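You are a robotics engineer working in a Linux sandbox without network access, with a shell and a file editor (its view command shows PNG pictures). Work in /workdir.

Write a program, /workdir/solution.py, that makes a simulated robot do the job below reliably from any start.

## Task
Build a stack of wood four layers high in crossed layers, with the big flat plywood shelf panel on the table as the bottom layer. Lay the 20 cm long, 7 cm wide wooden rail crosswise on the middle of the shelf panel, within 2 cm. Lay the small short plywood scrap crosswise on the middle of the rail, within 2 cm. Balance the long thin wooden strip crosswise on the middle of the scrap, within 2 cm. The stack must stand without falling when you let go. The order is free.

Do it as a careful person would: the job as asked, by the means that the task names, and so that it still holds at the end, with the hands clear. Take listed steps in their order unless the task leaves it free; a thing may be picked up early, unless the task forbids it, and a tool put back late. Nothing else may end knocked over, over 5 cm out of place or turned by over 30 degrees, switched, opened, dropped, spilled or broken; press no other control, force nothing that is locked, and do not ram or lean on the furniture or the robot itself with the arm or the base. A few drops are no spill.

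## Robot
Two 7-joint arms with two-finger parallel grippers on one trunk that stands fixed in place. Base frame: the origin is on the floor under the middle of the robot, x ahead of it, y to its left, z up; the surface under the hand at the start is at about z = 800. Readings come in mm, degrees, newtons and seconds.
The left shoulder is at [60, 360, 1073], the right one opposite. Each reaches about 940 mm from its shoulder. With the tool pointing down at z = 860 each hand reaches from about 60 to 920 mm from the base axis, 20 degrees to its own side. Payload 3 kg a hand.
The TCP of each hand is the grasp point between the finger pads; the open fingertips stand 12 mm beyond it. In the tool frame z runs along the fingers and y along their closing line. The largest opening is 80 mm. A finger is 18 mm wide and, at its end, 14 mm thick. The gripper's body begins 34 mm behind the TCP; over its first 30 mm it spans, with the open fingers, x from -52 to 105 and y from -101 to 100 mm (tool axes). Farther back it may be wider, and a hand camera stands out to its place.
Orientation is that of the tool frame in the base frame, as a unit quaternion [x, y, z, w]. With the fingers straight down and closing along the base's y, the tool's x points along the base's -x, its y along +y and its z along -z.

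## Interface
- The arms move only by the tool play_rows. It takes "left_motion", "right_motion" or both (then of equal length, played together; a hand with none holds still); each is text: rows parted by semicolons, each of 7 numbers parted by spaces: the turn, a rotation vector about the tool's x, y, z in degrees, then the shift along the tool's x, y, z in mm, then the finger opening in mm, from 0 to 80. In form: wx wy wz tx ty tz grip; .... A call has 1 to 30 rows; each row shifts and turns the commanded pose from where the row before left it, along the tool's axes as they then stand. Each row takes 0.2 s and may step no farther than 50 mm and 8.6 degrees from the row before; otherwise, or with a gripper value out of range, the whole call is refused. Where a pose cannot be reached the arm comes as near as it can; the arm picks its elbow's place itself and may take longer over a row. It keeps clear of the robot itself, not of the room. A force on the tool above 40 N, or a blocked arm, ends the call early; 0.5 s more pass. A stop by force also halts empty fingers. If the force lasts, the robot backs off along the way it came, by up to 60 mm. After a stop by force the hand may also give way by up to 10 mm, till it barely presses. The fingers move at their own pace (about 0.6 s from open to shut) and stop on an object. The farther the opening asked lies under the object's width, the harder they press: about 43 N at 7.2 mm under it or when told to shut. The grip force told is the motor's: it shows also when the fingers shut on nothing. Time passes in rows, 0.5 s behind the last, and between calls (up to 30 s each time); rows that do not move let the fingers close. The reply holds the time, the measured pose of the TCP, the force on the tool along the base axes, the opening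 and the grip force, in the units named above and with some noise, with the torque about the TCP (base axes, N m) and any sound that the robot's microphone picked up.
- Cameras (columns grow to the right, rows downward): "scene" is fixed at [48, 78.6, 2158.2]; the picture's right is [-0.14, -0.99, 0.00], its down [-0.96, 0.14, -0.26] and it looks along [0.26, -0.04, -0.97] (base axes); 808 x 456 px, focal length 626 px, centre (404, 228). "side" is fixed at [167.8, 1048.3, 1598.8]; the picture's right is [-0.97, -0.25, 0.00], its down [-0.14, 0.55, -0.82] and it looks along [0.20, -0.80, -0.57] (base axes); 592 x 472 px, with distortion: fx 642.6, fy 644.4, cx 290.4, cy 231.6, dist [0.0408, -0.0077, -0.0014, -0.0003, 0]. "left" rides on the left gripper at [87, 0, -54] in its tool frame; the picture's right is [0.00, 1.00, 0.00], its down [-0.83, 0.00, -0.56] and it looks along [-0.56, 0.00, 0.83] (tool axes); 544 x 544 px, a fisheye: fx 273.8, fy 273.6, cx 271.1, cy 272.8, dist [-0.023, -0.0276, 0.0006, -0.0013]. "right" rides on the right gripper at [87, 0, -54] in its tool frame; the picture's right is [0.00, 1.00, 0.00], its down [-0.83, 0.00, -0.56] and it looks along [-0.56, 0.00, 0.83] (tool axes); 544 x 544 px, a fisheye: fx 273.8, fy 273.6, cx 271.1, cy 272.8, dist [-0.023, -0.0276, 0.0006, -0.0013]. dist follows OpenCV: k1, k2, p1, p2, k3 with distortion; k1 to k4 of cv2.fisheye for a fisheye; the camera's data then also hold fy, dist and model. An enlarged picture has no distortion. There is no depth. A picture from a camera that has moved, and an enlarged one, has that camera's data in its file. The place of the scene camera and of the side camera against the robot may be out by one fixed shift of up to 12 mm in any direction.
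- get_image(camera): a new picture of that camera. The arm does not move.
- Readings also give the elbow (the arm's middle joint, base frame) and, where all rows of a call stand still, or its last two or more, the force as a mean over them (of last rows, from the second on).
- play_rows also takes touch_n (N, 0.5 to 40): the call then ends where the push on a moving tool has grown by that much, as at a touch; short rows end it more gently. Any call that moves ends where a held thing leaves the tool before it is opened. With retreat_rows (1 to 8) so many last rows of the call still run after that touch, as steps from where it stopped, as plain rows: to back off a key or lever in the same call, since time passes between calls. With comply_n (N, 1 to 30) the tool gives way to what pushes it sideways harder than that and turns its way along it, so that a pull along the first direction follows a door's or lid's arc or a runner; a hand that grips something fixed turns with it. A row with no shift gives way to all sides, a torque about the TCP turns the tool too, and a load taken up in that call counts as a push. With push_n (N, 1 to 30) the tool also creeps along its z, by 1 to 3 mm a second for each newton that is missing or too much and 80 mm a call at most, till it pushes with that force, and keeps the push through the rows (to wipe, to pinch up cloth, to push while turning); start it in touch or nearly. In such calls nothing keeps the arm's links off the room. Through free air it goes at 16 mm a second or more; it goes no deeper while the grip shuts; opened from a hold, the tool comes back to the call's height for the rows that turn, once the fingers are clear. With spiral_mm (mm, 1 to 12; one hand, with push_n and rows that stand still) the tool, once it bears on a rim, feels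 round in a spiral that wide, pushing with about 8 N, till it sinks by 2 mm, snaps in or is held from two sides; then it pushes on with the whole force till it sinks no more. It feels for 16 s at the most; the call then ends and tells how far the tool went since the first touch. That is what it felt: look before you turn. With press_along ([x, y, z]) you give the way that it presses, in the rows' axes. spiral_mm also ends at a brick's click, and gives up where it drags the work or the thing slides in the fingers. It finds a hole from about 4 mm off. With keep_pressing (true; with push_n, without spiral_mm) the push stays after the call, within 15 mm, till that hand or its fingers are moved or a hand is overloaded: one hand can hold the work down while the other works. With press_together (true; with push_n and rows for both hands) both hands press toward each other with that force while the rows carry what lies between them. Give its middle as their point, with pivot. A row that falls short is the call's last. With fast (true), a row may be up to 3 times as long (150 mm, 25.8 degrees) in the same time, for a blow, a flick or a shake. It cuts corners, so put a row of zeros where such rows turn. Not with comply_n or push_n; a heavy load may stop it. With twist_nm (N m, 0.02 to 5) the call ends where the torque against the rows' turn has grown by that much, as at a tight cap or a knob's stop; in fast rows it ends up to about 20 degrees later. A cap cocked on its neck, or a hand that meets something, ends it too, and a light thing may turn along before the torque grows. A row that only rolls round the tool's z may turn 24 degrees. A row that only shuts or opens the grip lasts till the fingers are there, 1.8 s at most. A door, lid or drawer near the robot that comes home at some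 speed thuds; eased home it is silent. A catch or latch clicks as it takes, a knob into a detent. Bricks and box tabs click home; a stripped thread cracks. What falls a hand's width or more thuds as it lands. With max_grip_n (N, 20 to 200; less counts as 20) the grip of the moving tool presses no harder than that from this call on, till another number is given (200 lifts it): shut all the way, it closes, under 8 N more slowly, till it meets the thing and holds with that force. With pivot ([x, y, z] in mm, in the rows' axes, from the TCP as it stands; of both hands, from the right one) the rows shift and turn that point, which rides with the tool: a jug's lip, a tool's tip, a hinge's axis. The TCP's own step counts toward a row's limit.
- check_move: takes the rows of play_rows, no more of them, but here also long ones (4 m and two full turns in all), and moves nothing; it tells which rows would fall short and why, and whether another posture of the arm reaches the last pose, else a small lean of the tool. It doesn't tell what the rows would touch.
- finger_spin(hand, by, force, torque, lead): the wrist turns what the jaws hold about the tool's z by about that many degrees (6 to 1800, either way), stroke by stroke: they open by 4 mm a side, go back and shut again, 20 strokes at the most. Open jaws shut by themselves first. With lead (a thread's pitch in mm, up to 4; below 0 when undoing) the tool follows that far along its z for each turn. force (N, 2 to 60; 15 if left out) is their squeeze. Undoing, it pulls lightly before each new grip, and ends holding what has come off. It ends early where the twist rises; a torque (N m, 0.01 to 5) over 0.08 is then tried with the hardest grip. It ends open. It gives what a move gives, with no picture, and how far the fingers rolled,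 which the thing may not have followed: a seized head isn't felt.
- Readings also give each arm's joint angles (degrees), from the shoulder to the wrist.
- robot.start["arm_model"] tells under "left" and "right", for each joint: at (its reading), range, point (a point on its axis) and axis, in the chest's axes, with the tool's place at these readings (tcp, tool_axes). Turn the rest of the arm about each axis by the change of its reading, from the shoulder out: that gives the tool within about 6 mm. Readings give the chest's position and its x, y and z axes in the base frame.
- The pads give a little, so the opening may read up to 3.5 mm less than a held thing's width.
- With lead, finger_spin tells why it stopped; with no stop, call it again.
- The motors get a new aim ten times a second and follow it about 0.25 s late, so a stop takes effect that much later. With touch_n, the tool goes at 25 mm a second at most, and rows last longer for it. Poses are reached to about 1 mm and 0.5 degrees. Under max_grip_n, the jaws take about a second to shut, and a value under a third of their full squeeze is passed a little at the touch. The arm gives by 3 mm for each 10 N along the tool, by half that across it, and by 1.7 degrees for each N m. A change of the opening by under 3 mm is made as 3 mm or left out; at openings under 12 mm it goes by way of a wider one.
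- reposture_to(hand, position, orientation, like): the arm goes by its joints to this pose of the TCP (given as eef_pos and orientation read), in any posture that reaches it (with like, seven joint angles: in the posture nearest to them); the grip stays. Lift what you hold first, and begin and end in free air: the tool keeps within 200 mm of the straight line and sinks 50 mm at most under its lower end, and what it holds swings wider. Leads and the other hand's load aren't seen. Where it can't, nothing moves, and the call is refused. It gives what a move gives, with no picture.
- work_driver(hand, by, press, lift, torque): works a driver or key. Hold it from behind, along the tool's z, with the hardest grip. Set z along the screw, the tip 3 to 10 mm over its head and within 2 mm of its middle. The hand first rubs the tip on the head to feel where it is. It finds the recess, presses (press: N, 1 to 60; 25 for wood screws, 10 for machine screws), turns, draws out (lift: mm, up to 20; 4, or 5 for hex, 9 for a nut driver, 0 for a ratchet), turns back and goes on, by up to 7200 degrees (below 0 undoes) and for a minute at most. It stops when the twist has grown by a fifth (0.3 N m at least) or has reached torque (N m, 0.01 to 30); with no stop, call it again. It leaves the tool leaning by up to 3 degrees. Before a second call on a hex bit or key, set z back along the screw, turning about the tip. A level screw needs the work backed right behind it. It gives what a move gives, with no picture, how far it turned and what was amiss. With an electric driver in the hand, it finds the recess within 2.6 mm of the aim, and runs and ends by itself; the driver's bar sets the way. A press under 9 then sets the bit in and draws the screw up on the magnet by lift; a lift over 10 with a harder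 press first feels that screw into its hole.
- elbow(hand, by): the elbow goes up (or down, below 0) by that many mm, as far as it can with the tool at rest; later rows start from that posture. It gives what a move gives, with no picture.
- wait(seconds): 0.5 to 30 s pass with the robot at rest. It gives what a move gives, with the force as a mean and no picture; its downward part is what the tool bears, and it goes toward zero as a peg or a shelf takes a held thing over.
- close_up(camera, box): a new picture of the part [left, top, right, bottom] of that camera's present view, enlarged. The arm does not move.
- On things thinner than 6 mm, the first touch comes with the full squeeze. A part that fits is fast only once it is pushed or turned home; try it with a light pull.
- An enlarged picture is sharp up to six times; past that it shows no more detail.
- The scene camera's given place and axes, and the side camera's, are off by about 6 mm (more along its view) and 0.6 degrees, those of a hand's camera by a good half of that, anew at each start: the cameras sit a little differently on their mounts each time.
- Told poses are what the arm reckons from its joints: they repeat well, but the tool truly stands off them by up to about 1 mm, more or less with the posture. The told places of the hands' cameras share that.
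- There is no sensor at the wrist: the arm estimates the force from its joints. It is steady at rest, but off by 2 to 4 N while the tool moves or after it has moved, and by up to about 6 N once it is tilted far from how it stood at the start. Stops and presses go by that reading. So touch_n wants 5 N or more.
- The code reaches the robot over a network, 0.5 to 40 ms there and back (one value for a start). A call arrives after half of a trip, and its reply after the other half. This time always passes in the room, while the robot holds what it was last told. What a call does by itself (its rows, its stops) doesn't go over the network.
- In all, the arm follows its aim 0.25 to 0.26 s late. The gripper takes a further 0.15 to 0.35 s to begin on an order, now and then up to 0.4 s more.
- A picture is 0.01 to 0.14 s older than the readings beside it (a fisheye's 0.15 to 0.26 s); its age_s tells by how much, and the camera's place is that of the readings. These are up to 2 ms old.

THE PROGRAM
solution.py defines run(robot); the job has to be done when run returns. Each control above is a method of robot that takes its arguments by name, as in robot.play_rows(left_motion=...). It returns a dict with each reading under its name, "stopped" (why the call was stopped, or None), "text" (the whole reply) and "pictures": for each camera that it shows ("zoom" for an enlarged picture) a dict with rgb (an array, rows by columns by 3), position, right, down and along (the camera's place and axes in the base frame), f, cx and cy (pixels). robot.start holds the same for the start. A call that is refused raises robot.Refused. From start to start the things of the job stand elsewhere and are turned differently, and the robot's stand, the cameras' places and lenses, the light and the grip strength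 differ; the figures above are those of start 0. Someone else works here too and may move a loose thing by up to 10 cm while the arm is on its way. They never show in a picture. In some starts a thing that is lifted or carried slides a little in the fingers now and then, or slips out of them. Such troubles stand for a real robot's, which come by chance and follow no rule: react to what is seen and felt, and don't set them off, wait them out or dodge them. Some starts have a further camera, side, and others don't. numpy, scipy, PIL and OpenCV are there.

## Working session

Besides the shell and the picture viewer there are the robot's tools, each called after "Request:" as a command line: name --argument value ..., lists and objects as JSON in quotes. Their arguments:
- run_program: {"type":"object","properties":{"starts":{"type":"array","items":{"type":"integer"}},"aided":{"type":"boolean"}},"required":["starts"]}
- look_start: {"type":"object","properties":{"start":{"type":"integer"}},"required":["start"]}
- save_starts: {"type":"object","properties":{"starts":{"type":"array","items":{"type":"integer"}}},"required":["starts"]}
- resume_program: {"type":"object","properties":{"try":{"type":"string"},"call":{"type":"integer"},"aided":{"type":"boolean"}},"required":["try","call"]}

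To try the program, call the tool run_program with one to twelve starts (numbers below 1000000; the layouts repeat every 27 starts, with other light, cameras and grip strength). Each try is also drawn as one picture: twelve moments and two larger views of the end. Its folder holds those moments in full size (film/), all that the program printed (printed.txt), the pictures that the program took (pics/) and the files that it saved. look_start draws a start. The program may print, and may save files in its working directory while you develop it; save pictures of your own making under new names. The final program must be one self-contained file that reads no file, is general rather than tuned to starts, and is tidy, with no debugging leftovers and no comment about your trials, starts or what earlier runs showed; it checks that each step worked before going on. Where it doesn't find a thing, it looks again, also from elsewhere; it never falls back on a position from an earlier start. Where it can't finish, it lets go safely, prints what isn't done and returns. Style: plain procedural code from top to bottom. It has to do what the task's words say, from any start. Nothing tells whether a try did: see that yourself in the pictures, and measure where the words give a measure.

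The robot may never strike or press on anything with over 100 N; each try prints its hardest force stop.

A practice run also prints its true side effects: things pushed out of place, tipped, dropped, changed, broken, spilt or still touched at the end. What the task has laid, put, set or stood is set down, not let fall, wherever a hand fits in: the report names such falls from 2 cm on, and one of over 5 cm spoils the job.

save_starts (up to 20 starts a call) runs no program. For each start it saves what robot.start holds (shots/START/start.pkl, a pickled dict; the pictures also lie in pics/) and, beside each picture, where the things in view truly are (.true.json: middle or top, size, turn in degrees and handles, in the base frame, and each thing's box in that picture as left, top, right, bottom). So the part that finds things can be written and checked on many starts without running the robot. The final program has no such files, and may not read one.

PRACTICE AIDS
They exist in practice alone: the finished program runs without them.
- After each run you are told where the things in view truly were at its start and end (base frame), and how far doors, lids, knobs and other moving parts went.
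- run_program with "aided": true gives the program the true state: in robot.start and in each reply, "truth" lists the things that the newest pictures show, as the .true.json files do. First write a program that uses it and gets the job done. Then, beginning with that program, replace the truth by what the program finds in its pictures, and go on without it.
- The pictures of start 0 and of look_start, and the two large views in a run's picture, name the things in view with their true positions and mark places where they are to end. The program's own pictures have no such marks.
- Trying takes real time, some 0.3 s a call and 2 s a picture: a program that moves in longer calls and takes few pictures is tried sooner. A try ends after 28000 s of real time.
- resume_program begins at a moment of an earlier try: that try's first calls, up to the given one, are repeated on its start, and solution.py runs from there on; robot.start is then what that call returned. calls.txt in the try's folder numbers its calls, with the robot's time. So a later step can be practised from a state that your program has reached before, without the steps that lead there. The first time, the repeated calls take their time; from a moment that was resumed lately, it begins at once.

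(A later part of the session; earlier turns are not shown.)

Request:
run_program --starts '[120,126,132,114,123,134,119,108,111]'

```text
start 120: the program ran to its end; ended at 224 s after 112 calls; force stops 0; side effects: none; picture: runs/016_start120/film.png
truly, at the start (base frame, mm): fir rail middle [377.0, 354.0, 809.0], turned -180.0 degrees; plywood shelf panel middle [410.0, -170.0, 809.0], turned 90.0 degrees; plywood scrap middle [564.0, 330.0, 809.0], turned -180.0 degrees; fir trim strip middle [395.0, 291.0, 806.0], turned -180.0 degrees; brad nailer middle [606.0, 60.0, 966.0], turned 78.0 degrees; beige brad nailer trigger middle [600.0, 32.0, 960.0], slid to -0.0 (shut 0.0, open 7.0); beige brad nailer depth dial middle [647.0, 149.0, 1068.0], turned to 90.0 degrees (shut 0.0, open 180.0); beige brad nailer safety tip middle [632.0, 182.0, 1058.0], slid to -0.0 (shut 0.0, open 7.0); pack two left latch middle [556.0, 17.0, 824.0], turned to -0.0 degrees (shut 0.0, open 8.0); beige impact driver square bit middle [727.0, 42.0, 1008.0], turned to 0.0 degrees (shut 0.0, open 360.0); battery pack middle [595.0, 9.0, 821.0], turned 78.0 degrees; pack two right latch middle [634.0, 1.0, 824.0], turned to -0.0 degrees (shut 0.0, open 8.0); tape measure middle [565.0, 165.0, 833.0], turned 160.0 degrees; screw carton lid middle [706.0, 217.0, 1035.0], turned to 147.1 degrees (shut 0.0, open 175.0); beige impact driver direction switch middle [783.0, -61.0, 971.0], slid to 4.0 (shut -4.0, open 4.0); glue bottle middle [695.0, -55.0, 817.0], turned -12.0 degrees
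truly, at the end (base frame, mm): fir rail middle [411.0, -169.0, 827.0], turned -180.0 degrees; plywood shelf panel middle [410.0, -170.0, 809.0], turned 90.0 degrees; plywood scrap middle [412.0, -167.0, 845.0], turned 90.0 degrees; fir trim strip middle [412.0, -167.0, 860.0], turned 180.0 degrees; beige brad nailer trigger middle [600.0, 32.0, 960.0], slid to -0.0 (shut 0.0, open 7.0); brad nailer middle [606.0, 60.0, 966.0], turned 78.0 degrees; pack two left latch middle [556.0, 17.0, 824.0], turned to -0.0 degrees (shut 0.0, open 8.0); battery pack middle [595.0, 9.0, 821.0], turned 78.0 degrees; pack two right latch middle [634.0, 1.0, 824.0], turned to -0.0 degrees (shut 0.0, open 8.0); beige brad nailer depth dial middle [647.0, 149.0, 1068.0], turned to 90.0 degrees (shut 0.0, open 180.0); beige impact driver square bit middle [727.0, 42.0, 1008.0], turned to 0.0 degrees (shut 0.0, open 360.0); glue bottle middle [695.0, -55.0, 817.0], turned -12.0 degrees; beige brad nailer safety tip middle [632.0, 182.0, 1058.0], slid to -0.0 (shut 0.0, open 7.0); tape measure middle [565.0, 165.0, 833.0], turned 160.0 degrees; beige impact driver direction switch middle [783.0, -61.0, 971.0], slid to 4.0 (shut -4.0, open 4.0); glue bottle cap middle [709.0, 11.0, 817.0], turned -12.0 degrees
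truly, parts that move: beige brad nailer trigger slides from 0 (shut) to 7 (open) mm: -0 at the start, -0 to -0 on the way, -0 at the end; beige brad nailer depth dial turns from 0 (shut) to 180 (open) degrees: 90 at the start, 90 to 90 on the way, 90 at the end; beige brad nailer safety tip slides from 0 (shut) to 7 (open) mm: -0 at the start, -0 to -0 on the way, -0 at the end; pack two left latch turns from 0 (shut) to 8 (open) degrees: -0 at the start, -0 to -0 on the way, -0 at the end; beige impact driver square bit turns from 0 (shut) to 360 (open) degrees: 0 at the start, 0 to 0 on the way, 0 at the end; pack two right latch turns from 0 (shut) to 8 (open) degrees: -0 at the start, -0 to -0 on the way, -0 at the end; screw carton lid turns from 0 (shut) to 175 (open) degrees: 147.1 at the start, 147.1 to 147.1 on the way, 147.1 at the end; beige impact driver direction switch slides from -4 (shut) to 4 (open) mm: 4 at the start, 4 to 4 on the way, 4 at the end
The stack stands.

start 126: the program did not end by itself; ended at 47 s after 28 calls; force stops 0; side effects: none; picture: runs/016_start126/film.png
truly, at the start (base frame, mm): fir rail middle [357.0, 123.0, 809.0], turned -180.0 degrees; plywood shelf panel middle [360.0, -170.0, 809.0], turned 90.0 degrees; plywood scrap middle [441.0, 369.0, 809.0], turned 180.0 degrees; fir trim strip middle [408.0, 243.0, 806.0], turned 180.0 degrees; brad nailer middle [556.0, 59.0, 966.0], turned 78.0 degrees; beige brad nailer trigger middle [550.0, 31.0, 960.0], slid to -0.0 (shut 0.0, open 7.0); beige brad nailer depth dial middle [597.0, 149.0, 1068.0], turned to 90.0 degrees (shut 0.0, open 180.0); beige brad nailer safety tip middle [582.0, 182.0, 1058.0], slid to -0.0 (shut 0.0, open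 7.0); beige impact driver square bit middle [677.0, 42.0, 1008.0], turned to 0.0 degrees (shut 0.0, open 360.0); pack two left latch middle [506.0, 17.0, 824.0], turned to -0.0 degrees (shut 0.0, open 8.0); battery pack middle [545.0, 9.0, 821.0], turned 78.0 degrees; screw carton lid middle [656.0, 217.0, 1035.0], turned to 147.1 degrees (shut 0.0, open 175.0); pack two right latch middle [584.0, 1.0, 824.0], turned to -0.0 degrees (shut 0.0, open 8.0); beige impact driver direction switch middle [733.0, -61.0, 971.0], slid to 4.0 (shut -4.0, open 4.0); beige impact driver trigger middle [735.0, -57.0, 949.0], slid to -0.0 (shut 0.0, open 7.0); impact driver middle [738.0, -61.0, 942.0], turned 120.0 degrees
truly, at the end (base frame, mm): fir rail middle [357.0, 123.0, 809.0], turned -180.0 degrees; plywood shelf panel middle [360.0, -170.0, 809.0], turned 90.0 degrees; plywood scrap middle [441.0, 369.0, 809.0], turned 180.0 degrees; fir trim strip middle [408.0, 243.0, 806.0], turned 180.0 degrees; beige brad nailer safety tip middle [582.0, 182.0, 1058.0], slid to -0.0 (shut 0.0, open 7.0); beige brad nailer depth dial middle [597.0, 149.0, 1068.0], turned to 90.0 degrees (shut 0.0, open 180.0); screw carton lid middle [656.0, 217.0, 1035.0], turned to 147.1 degrees (shut 0.0, open 175.0); screw carton second flap middle [749.0, 243.0, 1023.0], turned to 36.0 degrees (shut 0.0, open 170.0); screw carton first flap middle [728.0, 147.0, 1030.0], turned to 55.0 degrees (shut 0.0, open 170.0); brad nailer middle [556.0, 59.0, 966.0], turned 78.0 degrees; tape measure middle [515.0, 165.0, 833.0], turned 160.0 degrees
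truly, parts that move: beige brad nailer trigger slides from 0 (shut) to 7 (open) mm: -0 at the start, -0 to -0 on the way, -0 at the end; beige brad nailer depth dial turns from 0 (shut) to 180 (open) degrees: 90 at the start, 90 to 90 on the way, 90 at the end; beige brad nailer safety tip slides from 0 (shut) to 7 (open) mm: -0 at the start, -0 to -0 on the way, -0 at the end; beige impact driver square bit turns from 0 (shut) to 360 (open) degrees: 0 at the start, 0 to 0 on the way, 0 at the end; pack two left latch turns from 0 (shut) to 8 (open) degrees: -0 at the start, -0 to -0 on the way, -0 at the end; screw carton lid turns from 0 (shut) to 175 (open) degrees: 147.1 at the start, 147.1 to 147.1 on the way, 147.1 at the end; pack two right latch turns from 0 (shut) to 8 (open) degrees: -0 at the start, -0 to -0 on the way, -0 at the end; beige impact driver direction switch slides from -4 (shut) to 4 (open) mm: 4 at the start, 4 to 4 on the way, 4 at the end

start 132: the program ran to its end; ended at 174 s after 87 calls; force stops 0; side effects: none; picture: runs/016_start132/film.png
truly, at the start (base frame, mm): fir rail middle [329.0, 167.0, 809.0], turned -180.0 degrees; plywood shelf panel middle [360.0, -170.0, 809.0], turned 90.0 degrees; plywood scrap middle [455.0, 235.0, 809.0], turned 180.0 degrees; fir trim strip middle [462.0, 365.0, 806.0], turned 180.0 degrees; brad nailer middle [556.0, 59.0, 966.0], turned 78.0 degrees; beige brad nailer trigger middle [550.0, 31.0, 960.0], slid to -0.0 (shut 0.0, open 7.0); pack two left latch middle [506.0, 17.0, 824.0], turned to -0.0 degrees (shut 0.0, open 8.0); beige brad nailer depth dial middle [597.0, 149.0, 1068.0], turned to 90.0 degrees (shut 0.0, open 180.0); battery pack middle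 [545.0, 9.0, 821.0], turned 78.0 degrees; beige brad nailer safety tip middle [582.0, 182.0, 1058.0], slid to -0.0 (shut 0.0, open 7.0); beige impact driver square bit middle [677.0, 42.0, 1008.0], turned to 0.0 degrees (shut 0.0, open 360.0); tape measure middle [515.0, 165.0, 833.0], turned 160.0 degrees; glue bottle middle [645.0, -56.0, 817.0], turned -12.0 degrees; beige impact driver direction switch middle [733.0, -61.0, 971.0], slid to 4.0 (shut -4.0, open 4.0); screw carton lid middle [656.0, 217.0, 1035.0], turned to 147.1 degrees (shut 0.0, open 175.0); beige impact driver trigger middle [735.0, -57.0, 949.0], slid to -0.0 (shut 0.0, open 7.0)
truly, at the end (base frame, mm): fir rail middle [361.0, -168.0, 827.0], turned -180.0 degrees; plywood shelf panel middle [360.0, -170.0, 809.0], turned 90.0 degrees; plywood scrap middle [360.0, -174.0, 845.0], turned -90.0 degrees; fir trim strip middle [359.0, -172.0, 860.0], turned -180.0 degrees; beige brad nailer trigger middle [550.0, 31.0, 960.0], slid to -0.0 (shut 0.0, open 7.0); brad nailer middle [556.0, 59.0, 966.0], turned 78.0 degrees; pack two left latch middle [506.0, 17.0, 824.0], turned to -0.0 degrees (shut 0.0, open 8.0); battery pack middle [545.0, 9.0, 821.0], turned 78.0 degrees; beige brad nailer depth dial middle [597.0, 149.0, 1068.0], turned to 90.0 degrees (shut 0.0, open 180.0); beige impact driver square bit middle [677.0, 42.0, 1008.0], turned to 0.0 degrees (shut 0.0, open 360.0); glue bottle middle [645.0, -56.0, 817.0], turned -12.0 degrees; beige brad nailer safety tip middle [582.0, 182.0, 1058.0], slid to -0.0 (shut 0.0, open 7.0); tape measure middle [515.0, 165.0, 833.0], turned 160.0 degrees; beige impact driver direction switch middle [733.0, -61.0, 971.0], slid to 4.0 (shut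 -4.0, open 4.0); glue bottle cap middle [659.0, 10.0, 817.0], turned -12.0 degrees; beige impact driver trigger middle [735.0, -57.0, 949.0], slid to -0.0 (shut 0.0, open 7.0)
truly, parts that move: beige brad nailer trigger slides from 0 (shut) to 7 (open) mm: -0 at the start, -0 to -0 on the way, -0 at the end; pack two left latch turns from 0 (shut) to 8 (open) degrees: -0 at the start, -0 to -0 on the way, -0 at the end; beige brad nailer depth dial turns from 0 (shut) to 180 (open) degrees: 90 at the start, 90 to 90 on the way, 90 at the end; beige brad nailer safety tip slides from 0 (shut) to 7 (open) mm: -0 at the start, -0 to -0 on the way, -0 at the end; beige impact driver square bit turns from 0 (shut) to 360 (open) degrees: 0 at the start, 0 to 0 on the way, 0 at the end; beige impact driver direction switch slides from -4 (shut) to 4 (open) mm: 4 at the start, 4 to 4 on the way, 4 at the end; screw carton lid turns from 0 (shut) to 175 (open) degrees: 147.1 at the start, 147.1 to 147.1 on the way, 147.1 at the end; beige impact driver trigger slides from 0 (shut) to 7 (open) mm: -0 at the start, -0 to -0 on the way, -0 at the end
The stack stands.

start 114: the program ran to its end; ended at 189 s after 90 calls; force stops 0; side effects: none; picture: runs/016_start114/film.png
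truly, at the start (base frame, mm): fir rail middle [597.0, 186.0, 809.0], turned 180.0 degrees; plywood shelf panel middle [607.0, -139.0, 809.0], turned -91.0 degrees; plywood scrap middle [899.0, 297.0, 809.0], turned 180.0 degrees; fir trim strip middle [691.0, 327.0, 806.0], turned 180.0 degrees; beige brad nailer safety tip middle [882.0, 182.0, 1058.0], slid to -0.0 (shut 0.0, open 7.0)
truly, at the end (base frame, mm): fir rail middle [607.0, -139.0, 827.0], turned 179.0 degrees; plywood shelf panel middle [607.0, -139.0, 809.0], turned -91.0 degrees; plywood scrap middle [607.0, -138.0, 845.0], turned 89.0 degrees; fir trim strip middle [607.0, -137.0, 860.0], turned 179.0 degrees; beige brad nailer trigger middle [850.0, 31.0, 960.0], slid to -0.0 (shut 0.0, open 7.0); brad nailer middle [856.0, 59.0, 966.0], turned 78.0 degrees; pack two left latch middle [806.0, 17.0, 824.0], turned to -0.0 degrees (shut 0.0, open 8.0); battery pack middle [845.0, 9.0, 821.0], turned 78.0 degrees; pack two right latch middle [884.0, 1.0, 824.0], turned to -0.0 degrees (shut 0.0, open 8.0); beige brad nailer depth dial middle [897.0, 149.0, 1068.0], turned to 90.0 degrees (shut 0.0, open 180.0); tape measure middle [815.0, 165.0, 833.0], turned 160.0 degrees; beige brad nailer safety tip middle [882.0, 182.0, 1058.0], slid to -0.0 (shut 0.0, open 7.0); beige impact driver square bit middle [977.0, 42.0, 1008.0], turned to 0.0 degrees (shut 0.0, open 360.0); glue bottle middle [945.0, -56.0, 817.0], turned -12.0 degrees; glue bottle cap middle [959.0, 10.0, 817.0], turned -12.0 degrees; beige impact driver direction switch middle [1033.0, -61.0, 971.0], slid to 4.0 (shut -4.0, open 4.0)
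truly, parts that move: beige brad nailer safety tip slides from 0 (shut) to 7 (open) mm: -0 at the start, -0 to -0 on the way, -0 at the end; beige brad nailer depth dial turns from 0 (shut) to 180 (open) degrees: 90 at the start, 90 to 90 on the way, 90 at the end; screw carton lid turns from 0 (shut) to 175 (open) degrees: 147.1 at the start, 147.1 to 147.1 on the way, 147.1 at the end; screw carton second flap turns from 0 (shut) to 170 (open) degrees: 36 at the start, 36 to 36 on the way, 36 at the end; screw carton first flap turns from 0 (shut) to 170 (open) degrees: 55 at the start, 55 to 55 on the way, 55 at the end; beige brad nailer trigger slides from 0 (shut) to 7 (open) mm: -0 at the start, -0 to -0 on the way, -0 at the end; beige impact driver square bit turns from 0 (shut) to 360 (open) degrees: 0 at the start, 0 to 0 on the way, 0 at the end; pack two left latch turns from 0 (shut) to 8 (open) degrees: -0 at the start, -0 to -0 on the way, -0 at the end
The stack stands.

start 123: the program ran to its end; ended at 243 s after 121 calls; force stops 0; side effects: none; picture: runs/016_start123/film.png
truly, at the start (base frame, mm): fir rail middle [618.0, 167.0, 809.0], turned 180.0 degrees; plywood shelf panel middle [660.0, -170.0, 809.0], turned 90.0 degrees; plywood scrap middle [865.0, 356.0, 809.0], turned 180.0 degrees; fir trim strip middle [658.0, 304.0, 806.0], turned 180.0 degrees; tape measure middle [815.0, 165.0, 833.0], turned 160.0 degrees; beige brad nailer safety tip middle [882.0, 182.0, 1058.0], slid to -0.0 (shut 0.0, open 7.0)
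truly, at the end (base frame, mm): fir rail middle [661.0, -170.0, 827.0], turned 180.0 degrees; plywood shelf panel middle [660.0, -170.0, 809.0], turned 90.0 degrees; plywood scrap middle [662.0, -169.0, 845.0], turned 90.0 degrees; fir trim strip middle [662.0, -168.0, 860.0], turned -180.0 degrees; beige brad nailer trigger middle [850.0, 31.0, 960.0], slid to -0.0 (shut 0.0, open 7.0); brad nailer middle [856.0, 59.0, 966.0], turned 78.0 degrees; pack two left latch middle [806.0, 17.0, 824.0], turned to -0.0 degrees (shut 0.0, open 8.0); battery pack middle [845.0, 9.0, 821.0], turned 78.0 degrees; beige brad nailer depth dial middle [897.0, 149.0, 1068.0], turned to 90.0 degrees (shut 0.0, open 180.0); beige impact driver square bit middle [977.0, 42.0, 1008.0], turned to 0.0 degrees (shut 0.0, open 360.0); glue bottle middle [945.0, -56.0, 817.0], turned -12.0 degrees; beige brad nailer safety tip middle [882.0, 182.0, 1058.0], slid to -0.0 (shut 0.0, open 7.0); tape measure middle [815.0, 165.0, 833.0], turned 160.0 degrees; glue bottle cap middle [959.0, 10.0, 817.0], turned -12.0 degrees; beige impact driver trigger middle [1035.0, -57.0, 949.0], slid to -0.0 (shut 0.0, open 7.0); impact driver middle [1038.0, -61.0, 942.0], turned 120.0 degrees
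truly, parts that move: beige brad nailer safety tip slides from 0 (shut) to 7 (open) mm: -0 at the start, -0 to -0 on the way, -0 at the end; beige brad nailer depth dial turns from 0 (shut) to 180 (open) degrees: 90 at the start, 90 to 90 on the way, 90 at the end; screw carton lid turns from 0 (shut) to 175 (open) degrees: 147.1 at the start, 147.1 to 147.1 on the way, 147.1 at the end; screw carton first flap turns from 0 (shut) to 170 (open) degrees: 55 at the start, 55 to 55 on the way, 55 at the end; screw carton second flap turns from 0 (shut) to 170 (open) degrees: 36 at the start, 36 to 36 on the way, 36 at the end; beige brad nailer trigger slides from 0 (shut) to 7 (open) mm: -0 at the start, -0 to -0 on the way, -0 at the end; beige impact driver square bit turns from 0 (shut) to 360 (open) degrees: 0 at the start, 0 to 0 on the way, 0 at the end; pack two left latch turns from 0 (shut) to 8 (open) degrees: -0 at the start, -0 to -0 on the way, -0 at the end
The stack stands.

start 134: the program ran to its end; ended at 161 s after 79 calls; force stops 0; side effects: none; picture: runs/016_start134/film.png
truly, at the start (base frame, mm): fir rail middle [332.0, 202.0, 809.0], turned -180.0 degrees; plywood shelf panel middle [333.0, -171.0, 809.0], turned 94.0 degrees; plywood scrap middle [425.0, 366.0, 809.0], turned -180.0 degrees; fir trim strip middle [437.0, 290.0, 806.0], turned 180.0 degrees; beige impact driver square bit middle [677.0, 42.0, 1008.0], turned to 0.0 degrees (shut 0.0, open 360.0); brad nailer middle [556.0, 59.0, 966.0], turned 78.0 degrees; beige brad nailer depth dial middle [597.0, 149.0, 1068.0], turned to 90.0 degrees (shut 0.0, open 180.0); beige brad nailer trigger middle [550.0, 31.0, 960.0], slid to -0.0 (shut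 0.0, open 7.0); beige brad nailer safety tip middle [582.0, 182.0, 1058.0], slid to -0.0 (shut 0.0, open 7.0); screw carton first flap middle [728.0, 147.0, 1030.0], turned to 55.0 degrees (shut 0.0, open 170.0); beige impact driver direction switch middle [733.0, -61.0, 971.0], slid to 4.0 (shut -4.0, open 4.0); impact driver middle [738.0, -61.0, 942.0], turned 120.0 degrees; beige impact driver trigger middle [735.0, -57.0, 949.0], slid to -0.0 (shut 0.0, open 7.0); screw carton lid middle [656.0, 217.0, 1035.0], turned to 147.1 degrees (shut 0.0, open 175.0); screw carton second flap middle [749.0, 243.0, 1023.0], turned to 36.0 degrees (shut 0.0, open 170.0); pack two right latch middle [584.0, 1.0, 824.0], turned to -0.0 degrees (shut 0.0, open 8.0)
truly, at the end (base frame, mm): fir rail middle [333.0, -170.0, 827.0], turned -176.0 degrees; plywood shelf panel middle [333.0, -171.0, 809.0], turned 94.0 degrees; plywood scrap middle [334.0, -169.0, 845.0], turned 94.0 degrees; fir trim strip middle [332.0, -168.0, 860.0], turned -177.0 degrees; beige brad nailer trigger middle [550.0, 31.0, 960.0], slid to -0.0 (shut 0.0, open 7.0); brad nailer middle [556.0, 59.0, 966.0], turned 78.0 degrees; pack two left latch middle [506.0, 17.0, 824.0], turned to -0.0 degrees (shut 0.0, open 8.0); battery pack middle [545.0, 9.0, 821.0], turned 78.0 degrees; pack two right latch middle [584.0, 1.0, 824.0], turned to -0.0 degrees (shut 0.0, open 8.0); beige brad nailer depth dial middle [597.0, 149.0, 1068.0], turned to 90.0 degrees (shut 0.0, open 180.0); beige impact driver square bit middle [677.0, 42.0, 1008.0], turned to 0.0 degrees (shut 0.0, open 360.0); beige brad nailer safety tip middle [582.0, 182.0, 1058.0], slid to -0.0 (shut 0.0, open 7.0); tape measure middle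 [515.0, 165.0, 833.0], turned 160.0 degrees; glue bottle middle [645.0, -56.0, 817.0], turned -12.0 degrees; glue bottle cap middle [659.0, 10.0, 817.0], turned -12.0 degrees; beige impact driver direction switch middle [733.0, -61.0, 971.0], slid to 4.0 (shut -4.0, open 4.0)
truly, parts that move: beige impact driver square bit turns from 0 (shut) to 360 (open) degrees: 0 at the start, 0 to 0 on the way, 0 at the end; beige brad nailer depth dial turns from 0 (shut) to 180 (open) degrees: 90 at the start, 90 to 90 on the way, 90 at the end; beige brad nailer trigger slides from 0 (shut) to 7 (open) mm: -0 at the start, -0 to -0 on the way, -0 at the end; beige brad nailer safety tip slides from 0 (shut) to 7 (open) mm: -0 at the start, -0 to -0 on the way, -0 at the end; screw carton first flap turns from 0 (shut) to 170 (open) degrees: 55 at the start, 55 to 55 on the way, 55 at the end; beige impact driver direction switch slides from -4 (shut) to 4 (open) mm: 4 at the start, 4 to 4 on the way, 4 at the end; beige impact driver trigger slides from 0 (shut) to 7 (open) mm: -0 at the start, -0 to -0 on the way, -0 at the end; screw carton lid turns from 0 (shut) to 175 (open) degrees: 147.1 at the start, 147.1 to 147.1 on the way, 147.1 at the end
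The stack stands.

start 119: the program did not end by itself; ended at 43 s after 26 calls; force stops 0; side effects: none; picture: runs/016_start119/film.png
truly, at the start (base frame, mm): fir rail middle [343.0, 185.0, 809.0], turned -180.0 degrees; plywood shelf panel middle [313.0, -192.0, 809.0], turned 85.0 degrees; plywood scrap middle [391.0, 368.0, 809.0], turned -180.0 degrees; fir trim strip middle [478.0, 267.0, 806.0], turned 180.0 degrees; brad nailer middle [556.0, 59.0, 966.0], turned 78.0 degrees; beige brad nailer trigger middle [550.0, 31.0, 960.0], slid to -0.0 (shut 0.0, open 7.0); beige brad nailer safety tip middle [582.0, 182.0, 1058.0], slid to -0.0 (shut 0.0, open 7.0); pack two left latch middle [506.0, 17.0, 824.0], turned to -0.0 degrees (shut 0.0, open 8.0); beige brad nailer depth dial middle [597.0, 149.0, 1068.0], turned to 90.0 degrees (shut 0.0, open 180.0); screw carton lid middle [656.0, 217.0, 1035.0], turned to 147.1 degrees (shut 0.0, open 175.0); battery pack middle [545.0, 9.0, 821.0], turned 78.0 degrees; beige impact driver square bit middle [677.0, 42.0, 1008.0], turned to 0.0 degrees (shut 0.0, open 360.0); pack two right latch middle [584.0, 1.0, 824.0], turned to -0.0 degrees (shut 0.0, open 8.0); tape measure middle [515.0, 165.0, 833.0], turned 160.0 degrees; beige impact driver direction switch middle [733.0, -61.0, 971.0], slid to 4.0 (shut -4.0, open 4.0); glue bottle middle [645.0, -56.0, 817.0], turned -12.0 degrees
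truly, at the end (base frame, mm): fir rail middle [343.0, 185.0, 809.0], turned -180.0 degrees; plywood shelf panel middle [313.0, -192.0, 809.0], turned 85.0 degrees; plywood scrap middle [391.0, 368.0, 809.0], turned -180.0 degrees; fir trim strip middle [478.0, 267.0, 806.0], turned 180.0 degrees; beige brad nailer safety tip middle [582.0, 182.0, 1058.0], slid to -0.0 (shut 0.0, open 7.0); beige brad nailer depth dial middle [597.0, 149.0, 1068.0], turned to 90.0 degrees (shut 0.0, open 180.0); screw carton lid middle [656.0, 217.0, 1035.0], turned to 147.1 degrees (shut 0.0, open 175.0); brad nailer middle [556.0, 59.0, 966.0], turned 78.0 degrees; screw carton second flap middle [749.0, 243.0, 1023.0], turned to 36.0 degrees (shut 0.0, open 170.0); screw carton first flap middle [728.0, 147.0, 1030.0], turned to 55.0 degrees (shut 0.0, open 170.0); beige impact driver square bit middle [677.0, 42.0, 1008.0], turned to 0.0 degrees (shut 0.0, open 360.0); tape measure middle [515.0, 165.0, 833.0], turned 160.0 degrees; screw carton middle [738.0, 199.0, 903.0], turned 77.0 degrees
truly, parts that move: beige brad nailer trigger slides from 0 (shut) to 7 (open) mm: -0 at the start, -0 to -0 on the way, -0 at the end; beige brad nailer safety tip slides from 0 (shut) to 7 (open) mm: -0 at the start, -0 to -0 on the way, -0 at the end; pack two left latch turns from 0 (shut) to 8 (open) degrees: -0 at the start, -0 to -0 on the way, -0 at the end; beige brad nailer depth dial turns from 0 (shut) to 180 (open) degrees: 90 at the start, 90 to 90 on the way, 90 at the end; screw carton lid turns from 0 (shut) to 175 (open) degrees: 147.1 at the start, 147.1 to 147.1 on the way, 147.1 at the end; beige impact driver square bit turns from 0 (shut) to 360 (open) degrees: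 0 at the start, 0 to 0 on the way, 0 at the end; pack two right latch turns from 0 (shut) to 8 (open) degrees: -0 at the start, -0 to -0 on the way, -0 at the end; beige impact driver direction switch slides from -4 (shut) to 4 (open) mm: 4 at the start, 4 to 4 on the way, 4 at the end

start 108: the program ran to its end; ended at 279 s after 151 calls; force stops 0; side effects: none; picture: runs/016_start108/film.png
truly, at the start (base frame, mm): fir rail middle [306.0, 131.0, 809.0], turned -180.0 degrees; plywood shelf panel middle [360.0, -170.0, 809.0], turned 90.0 degrees; plywood scrap middle [662.0, 325.0, 809.0], turned -180.0 degrees; fir trim strip middle [439.0, 281.0, 806.0], turned -180.0 degrees; brad nailer middle [556.0, 60.0, 966.0], turned 78.0 degrees; beige brad nailer trigger middle [550.0, 32.0, 960.0], slid to -0.0 (shut 0.0, open 7.0); beige impact driver square bit middle [677.0, 42.0, 1008.0], turned to 0.0 degrees (shut 0.0, open 360.0); pack two left latch middle [506.0, 17.0, 824.0], turned to -0.0 degrees (shut 0.0, open 8.0); battery pack middle [545.0, 9.0, 821.0], turned 78.0 degrees; pack two right latch middle [584.0, 1.0, 824.0], turned to -0.0 degrees (shut 0.0, open 8.0); beige brad nailer depth dial middle [597.0, 149.0, 1068.0], turned to 90.0 degrees (shut 0.0, open 180.0); beige brad nailer safety tip middle [582.0, 182.0, 1058.0], slid to -0.0 (shut 0.0, open 7.0); beige impact driver direction switch middle [733.0, -61.0, 971.0], slid to 4.0 (shut -4.0, open 4.0); beige impact driver trigger middle [736.0, -56.0, 949.0], slid to -0.0 (shut 0.0, open 7.0); impact driver middle [738.0, -61.0, 942.0], turned 121.0 degrees; glue bottle middle [645.0, -55.0, 817.0], turned -12.0 degrees
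truly, at the end (base frame, mm): fir rail middle [361.0, -168.0, 827.0], turned 180.0 degrees; plywood shelf panel middle [360.0, -170.0, 809.0], turned 90.0 degrees; plywood scrap middle [362.0, -170.0, 845.0], turned 90.0 degrees; fir trim strip middle [362.0, -168.0, 860.0], turned -180.0 degrees; beige brad nailer trigger middle [550.0, 32.0, 960.0], slid to -0.0 (shut 0.0, open 7.0); brad nailer middle [556.0, 60.0, 966.0], turned 78.0 degrees; pack two left latch middle [506.0, 17.0, 824.0], turned to -0.0 degrees (shut 0.0, open 8.0); battery pack middle [545.0, 9.0, 821.0], turned 78.0 degrees; pack two right latch middle [584.0, 1.0, 824.0], turned to -0.0 degrees (shut 0.0, open 8.0); beige brad nailer depth dial middle [597.0, 149.0, 1068.0], turned to 90.0 degrees (shut 0.0, open 180.0); beige impact driver square bit middle [677.0, 42.0, 1008.0], turned to 0.0 degrees (shut 0.0, open 360.0); beige brad nailer safety tip middle [582.0, 182.0, 1058.0], slid to -0.0 (shut 0.0, open 7.0); glue bottle middle [645.0, -55.0, 817.0], turned -12.0 degrees; tape measure middle [515.0, 165.0, 833.0], turned 160.0 degrees; beige impact driver direction switch middle [733.0, -61.0, 971.0], slid to 4.0 (shut -4.0, open 4.0); glue bottle cap middle [659.0, 11.0, 817.0], turned -12.0 degrees
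truly, parts that move: beige brad nailer trigger slides from 0 (shut) to 7 (open) mm: -0 at the start, -0 to -0 on the way, -0 at the end; beige impact driver square bit turns from 0 (shut) to 360 (open) degrees: 0 at the start, 0 to 0 on the way, 0 at the end; pack two left latch turns from 0 (shut) to 8 (open) degrees: -0 at the start, -0 to -0 on the way, -0 at the end; pack two right latch turns from 0 (shut) to 8 (open) degrees: -0 at the start, -0 to -0 on the way, -0 at the end; beige brad nailer depth dial turns from 0 (shut) to 180 (open) degrees: 90 at the start, 90 to 90 on the way, 90 at the end; beige brad nailer safety tip slides from 0 (shut) to 7 (open) mm: -0 at the start, -0 to -0 on the way, -0 at the end; beige impact driver direction switch slides from -4 (shut) to 4 (open) mm: 4 at the start, 4 to 4 on the way, 4 at the end; beige impact driver trigger slides from 0 (shut) to 7 (open) mm: -0 at the start, -0 to -0 on the way, -0 at the end
The stack stands.

start 111: the program did not end by itself; ended at 49 s after 26 calls; force stops 0; side effects: none; picture: runs/016_start111/film.png
truly, at the start (base frame, mm): fir rail middle [363.0, 159.0, 809.0], turned -180.0 degrees; plywood shelf panel middle [368.0, -147.0, 809.0], turned 97.0 degrees; plywood scrap middle [727.0, 340.0, 809.0], turned 180.0 degrees; fir trim strip middle [543.0, 243.0, 806.0], turned 180.0 degrees; brad nailer middle [605.0, 59.0, 966.0], turned 79.0 degrees; beige brad nailer trigger middle [600.0, 31.0, 960.0], slid to -0.0 (shut 0.0, open 7.0); beige brad nailer depth dial middle [645.0, 149.0, 1068.0], turned to 90.0 degrees (shut 0.0, open 180.0); beige impact driver square bit middle [727.0, 42.0, 1008.0], turned to 0.0 degrees (shut 0.0,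 open 360.0); beige brad nailer safety tip middle [629.0, 182.0, 1058.0], slid to -0.0 (shut 0.0, open 7.0); beige impact driver direction switch middle [783.0, -61.0, 971.0], slid to 4.0 (shut -4.0, open 4.0); pack two left latch middle [557.0, 15.0, 824.0], turned to -0.0 degrees (shut 0.0, open 8.0); impact driver middle [788.0, -61.0, 942.0], turned 120.0 degrees; battery pack middle [596.0, 8.0, 821.0], turned 79.0 degrees; beige impact driver trigger middle [785.0, -57.0, 949.0], slid to -0.0 (shut 0.0, open 7.0); screw carton lid middle [706.0, 217.0, 1035.0], turned to 147.1 degrees (shut 0.0, open 175.0); pack two right latch middle [634.0, 1.0, 824.0], turned to -0.0 degrees (shut 0.0, open 8.0)
truly, at the end (base frame, mm): fir rail middle [363.0, 159.0, 809.0], turned -180.0 degrees; plywood shelf panel middle [368.0, -147.0, 809.0], turned 97.0 degrees; plywood scrap middle [727.0, 340.0, 809.0], turned 180.0 degrees; fir trim strip middle [543.0, 243.0, 806.0], turned 180.0 degrees; screw carton lid middle [706.0, 217.0, 1035.0], turned to 147.1 degrees (shut 0.0, open 175.0); beige brad nailer safety tip middle [629.0, 182.0, 1058.0], slid to -0.0 (shut 0.0, open 7.0); beige brad nailer depth dial middle [645.0, 149.0, 1068.0], turned to 90.0 degrees (shut 0.0, open 180.0); screw carton second flap middle [799.0, 243.0, 1023.0], turned to 36.0 degrees (shut 0.0, open 170.0); screw carton first flap middle [778.0, 147.0, 1030.0], turned to 55.0 degrees (shut 0.0, open 170.0); beige impact driver square bit middle [727.0, 42.0, 1008.0], turned to 0.0 degrees (shut 0.0, open 360.0); brad nailer middle [605.0, 59.0, 966.0], turned 79.0 degrees; screw carton middle [788.0, 199.0, 903.0], turned 77.0 degrees; tape measure middle [565.0, 165.0, 833.0], turned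 160.0 degrees; beige impact driver trigger middle [785.0, -57.0, 949.0], slid to -0.0 (shut 0.0, open 7.0); impact driver middle [788.0, -61.0, 942.0], turned 120.0 degrees
truly, parts that move: beige brad nailer trigger slides from 0 (shut) to 7 (open) mm: -0 at the start, -0 to -0 on the way, -0 at the end; beige brad nailer depth dial turns from 0 (shut) to 180 (open) degrees: 90 at the start, 90 to 90 on the way, 90 at the end; beige impact driver square bit turns from 0 (shut) to 360 (open) degrees: 0 at the start, 0 to 0 on the way, 0 at the end; beige brad nailer safety tip slides from 0 (shut) to 7 (open) mm: -0 at the start, -0 to -0 on the way, -0 at the end; beige impact driver direction switch slides from -4 (shut) to 4 (open) mm: 4 at the start, 4 to 4 on the way, 4 at the end; pack two left latch turns from 0 (shut) to 8 (open) degrees: -0 at the start, -0 to -0 on the way, -0 at the end; beige impact driver trigger slides from 0 (shut) to 7 (open) mm: -0 at the start, -0 to -0 on the way, -0 at the end; screw carton lid turns from 0 (shut) to 175 (open) degrees: 147.1 at the start, 147.1 to 147.1 on the way, 147.1 at the end
```

```bash
cd /workdir/runs; for s in 126 119 111; do echo == $s; ls -la 016_start$s | head -20; cat 016_start$s/printed.txt | tail -20; tail -3 016_start$s/calls.txt; done; free -m; nproc; cat /sys/fs/cgroup/memory.max /sys/fs/cgroup/memory.events /sys/fs/cgroup/memory.peak 2>/dev/null; dmesg 2>/dev/null | tail -5; df -h /workdir /tmp | cat; ps aux --sort=-rss | head -6 | cut -c1-160
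```

```text
== 126
total 1408
drwxr-xr-x  4 agent agent    4096 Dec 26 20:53 .
drwxr-xr-x 52 agent agent    4096 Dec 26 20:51 ..
-rw-r--r--  1 agent agent     541 Jan  1  1970 calls.txt
drwxr-xr-x  2 agent agent    4096 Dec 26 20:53 film
-rw-r--r--  1 agent agent 1361923 Jan  1  1970 film.png
drwxr-xr-x  2 agent agent    4096 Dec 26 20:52 pics
-rw-r--r--  1 agent agent       0 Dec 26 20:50 printed.txt
-rw-r--r--  1 agent agent   56822 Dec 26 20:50 solution.py
26 45.0 s get_image
27 46.6 s play_rows
28 46.6 s get_image
== 119
total 1136
drwxr-xr-x  4 agent agent    4096 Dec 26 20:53 .
drwxr-xr-x 52 agent agent    4096 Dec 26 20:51 ..
-rw-r--r--  1 agent agent     509 Jan  1  1970 calls.txt
drwxr-xr-x  2 agent agent    4096 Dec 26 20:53 film
-rw-r--r--  1 agent agent 1083351 Jan  1  1970 film.png
drwxr-xr-x  2 agent agent    4096 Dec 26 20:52 pics
-rw-r--r--  1 agent agent       0 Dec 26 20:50 printed.txt
-rw-r--r--  1 agent agent   56822 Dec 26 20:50 solution.py
24 41.7 s get_image
25 43.2 s play_rows
26 43.3 s get_image
== 111
total 1440
drwxr-xr-x  4 agent agent    4096 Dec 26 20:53 .
drwxr-xr-x 52 agent agent    4096 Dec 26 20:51 ..
-rw-r--r--  1 agent agent     509 Jan  1  1970 calls.txt
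drwxr-xr-x  2 agent agent    4096 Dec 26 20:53 film
-rw-r--r--  1 agent agent 1396038 Jan  1  1970 film.png
drwxr-xr-x  2 agent agent    4096 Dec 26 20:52 pics
-rw-r--r--  1 agent agent       0 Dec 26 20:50 printed.txt
-rw-r--r--  1 agent agent   56822 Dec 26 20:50 solution.py
24 47.8 s get_image
25 49.4 s play_rows
26 49.5 s get_image
               total        used        free      shared  buff/cache   available
Mem:            3984         343        3604          13         256        3641
Swap:              0           0           0
2
Filesystem      Size  Used Avail Use% Mounted on
/dev/vda        252G  3.8G   78G   5% /
/dev/vda        252G  3.8G   78G   5% /
USER       PID %CPU %MEM    VSZ   RSS TTY      STAT START   TIME COMMAND
root         1  0.3  0.3  66548 14088 ?        S<Ll 18:24   0:36 /process_api --firecracker-init --addr 0.0.0.0:2024 --max-ws-buffer-size 32768 --block-local-co
agent     4584  0.0  0.1   7112  4232 ?        R    20:58   0:00 ps aux --sort=-rss
agent     4586  0.0  0.0   7696  3432 ?        S    20:58   0:00 cut -c1-160
agent     4585  0.0  0.0   7696  3248 ?        S    20:58   0:00 head -6
```

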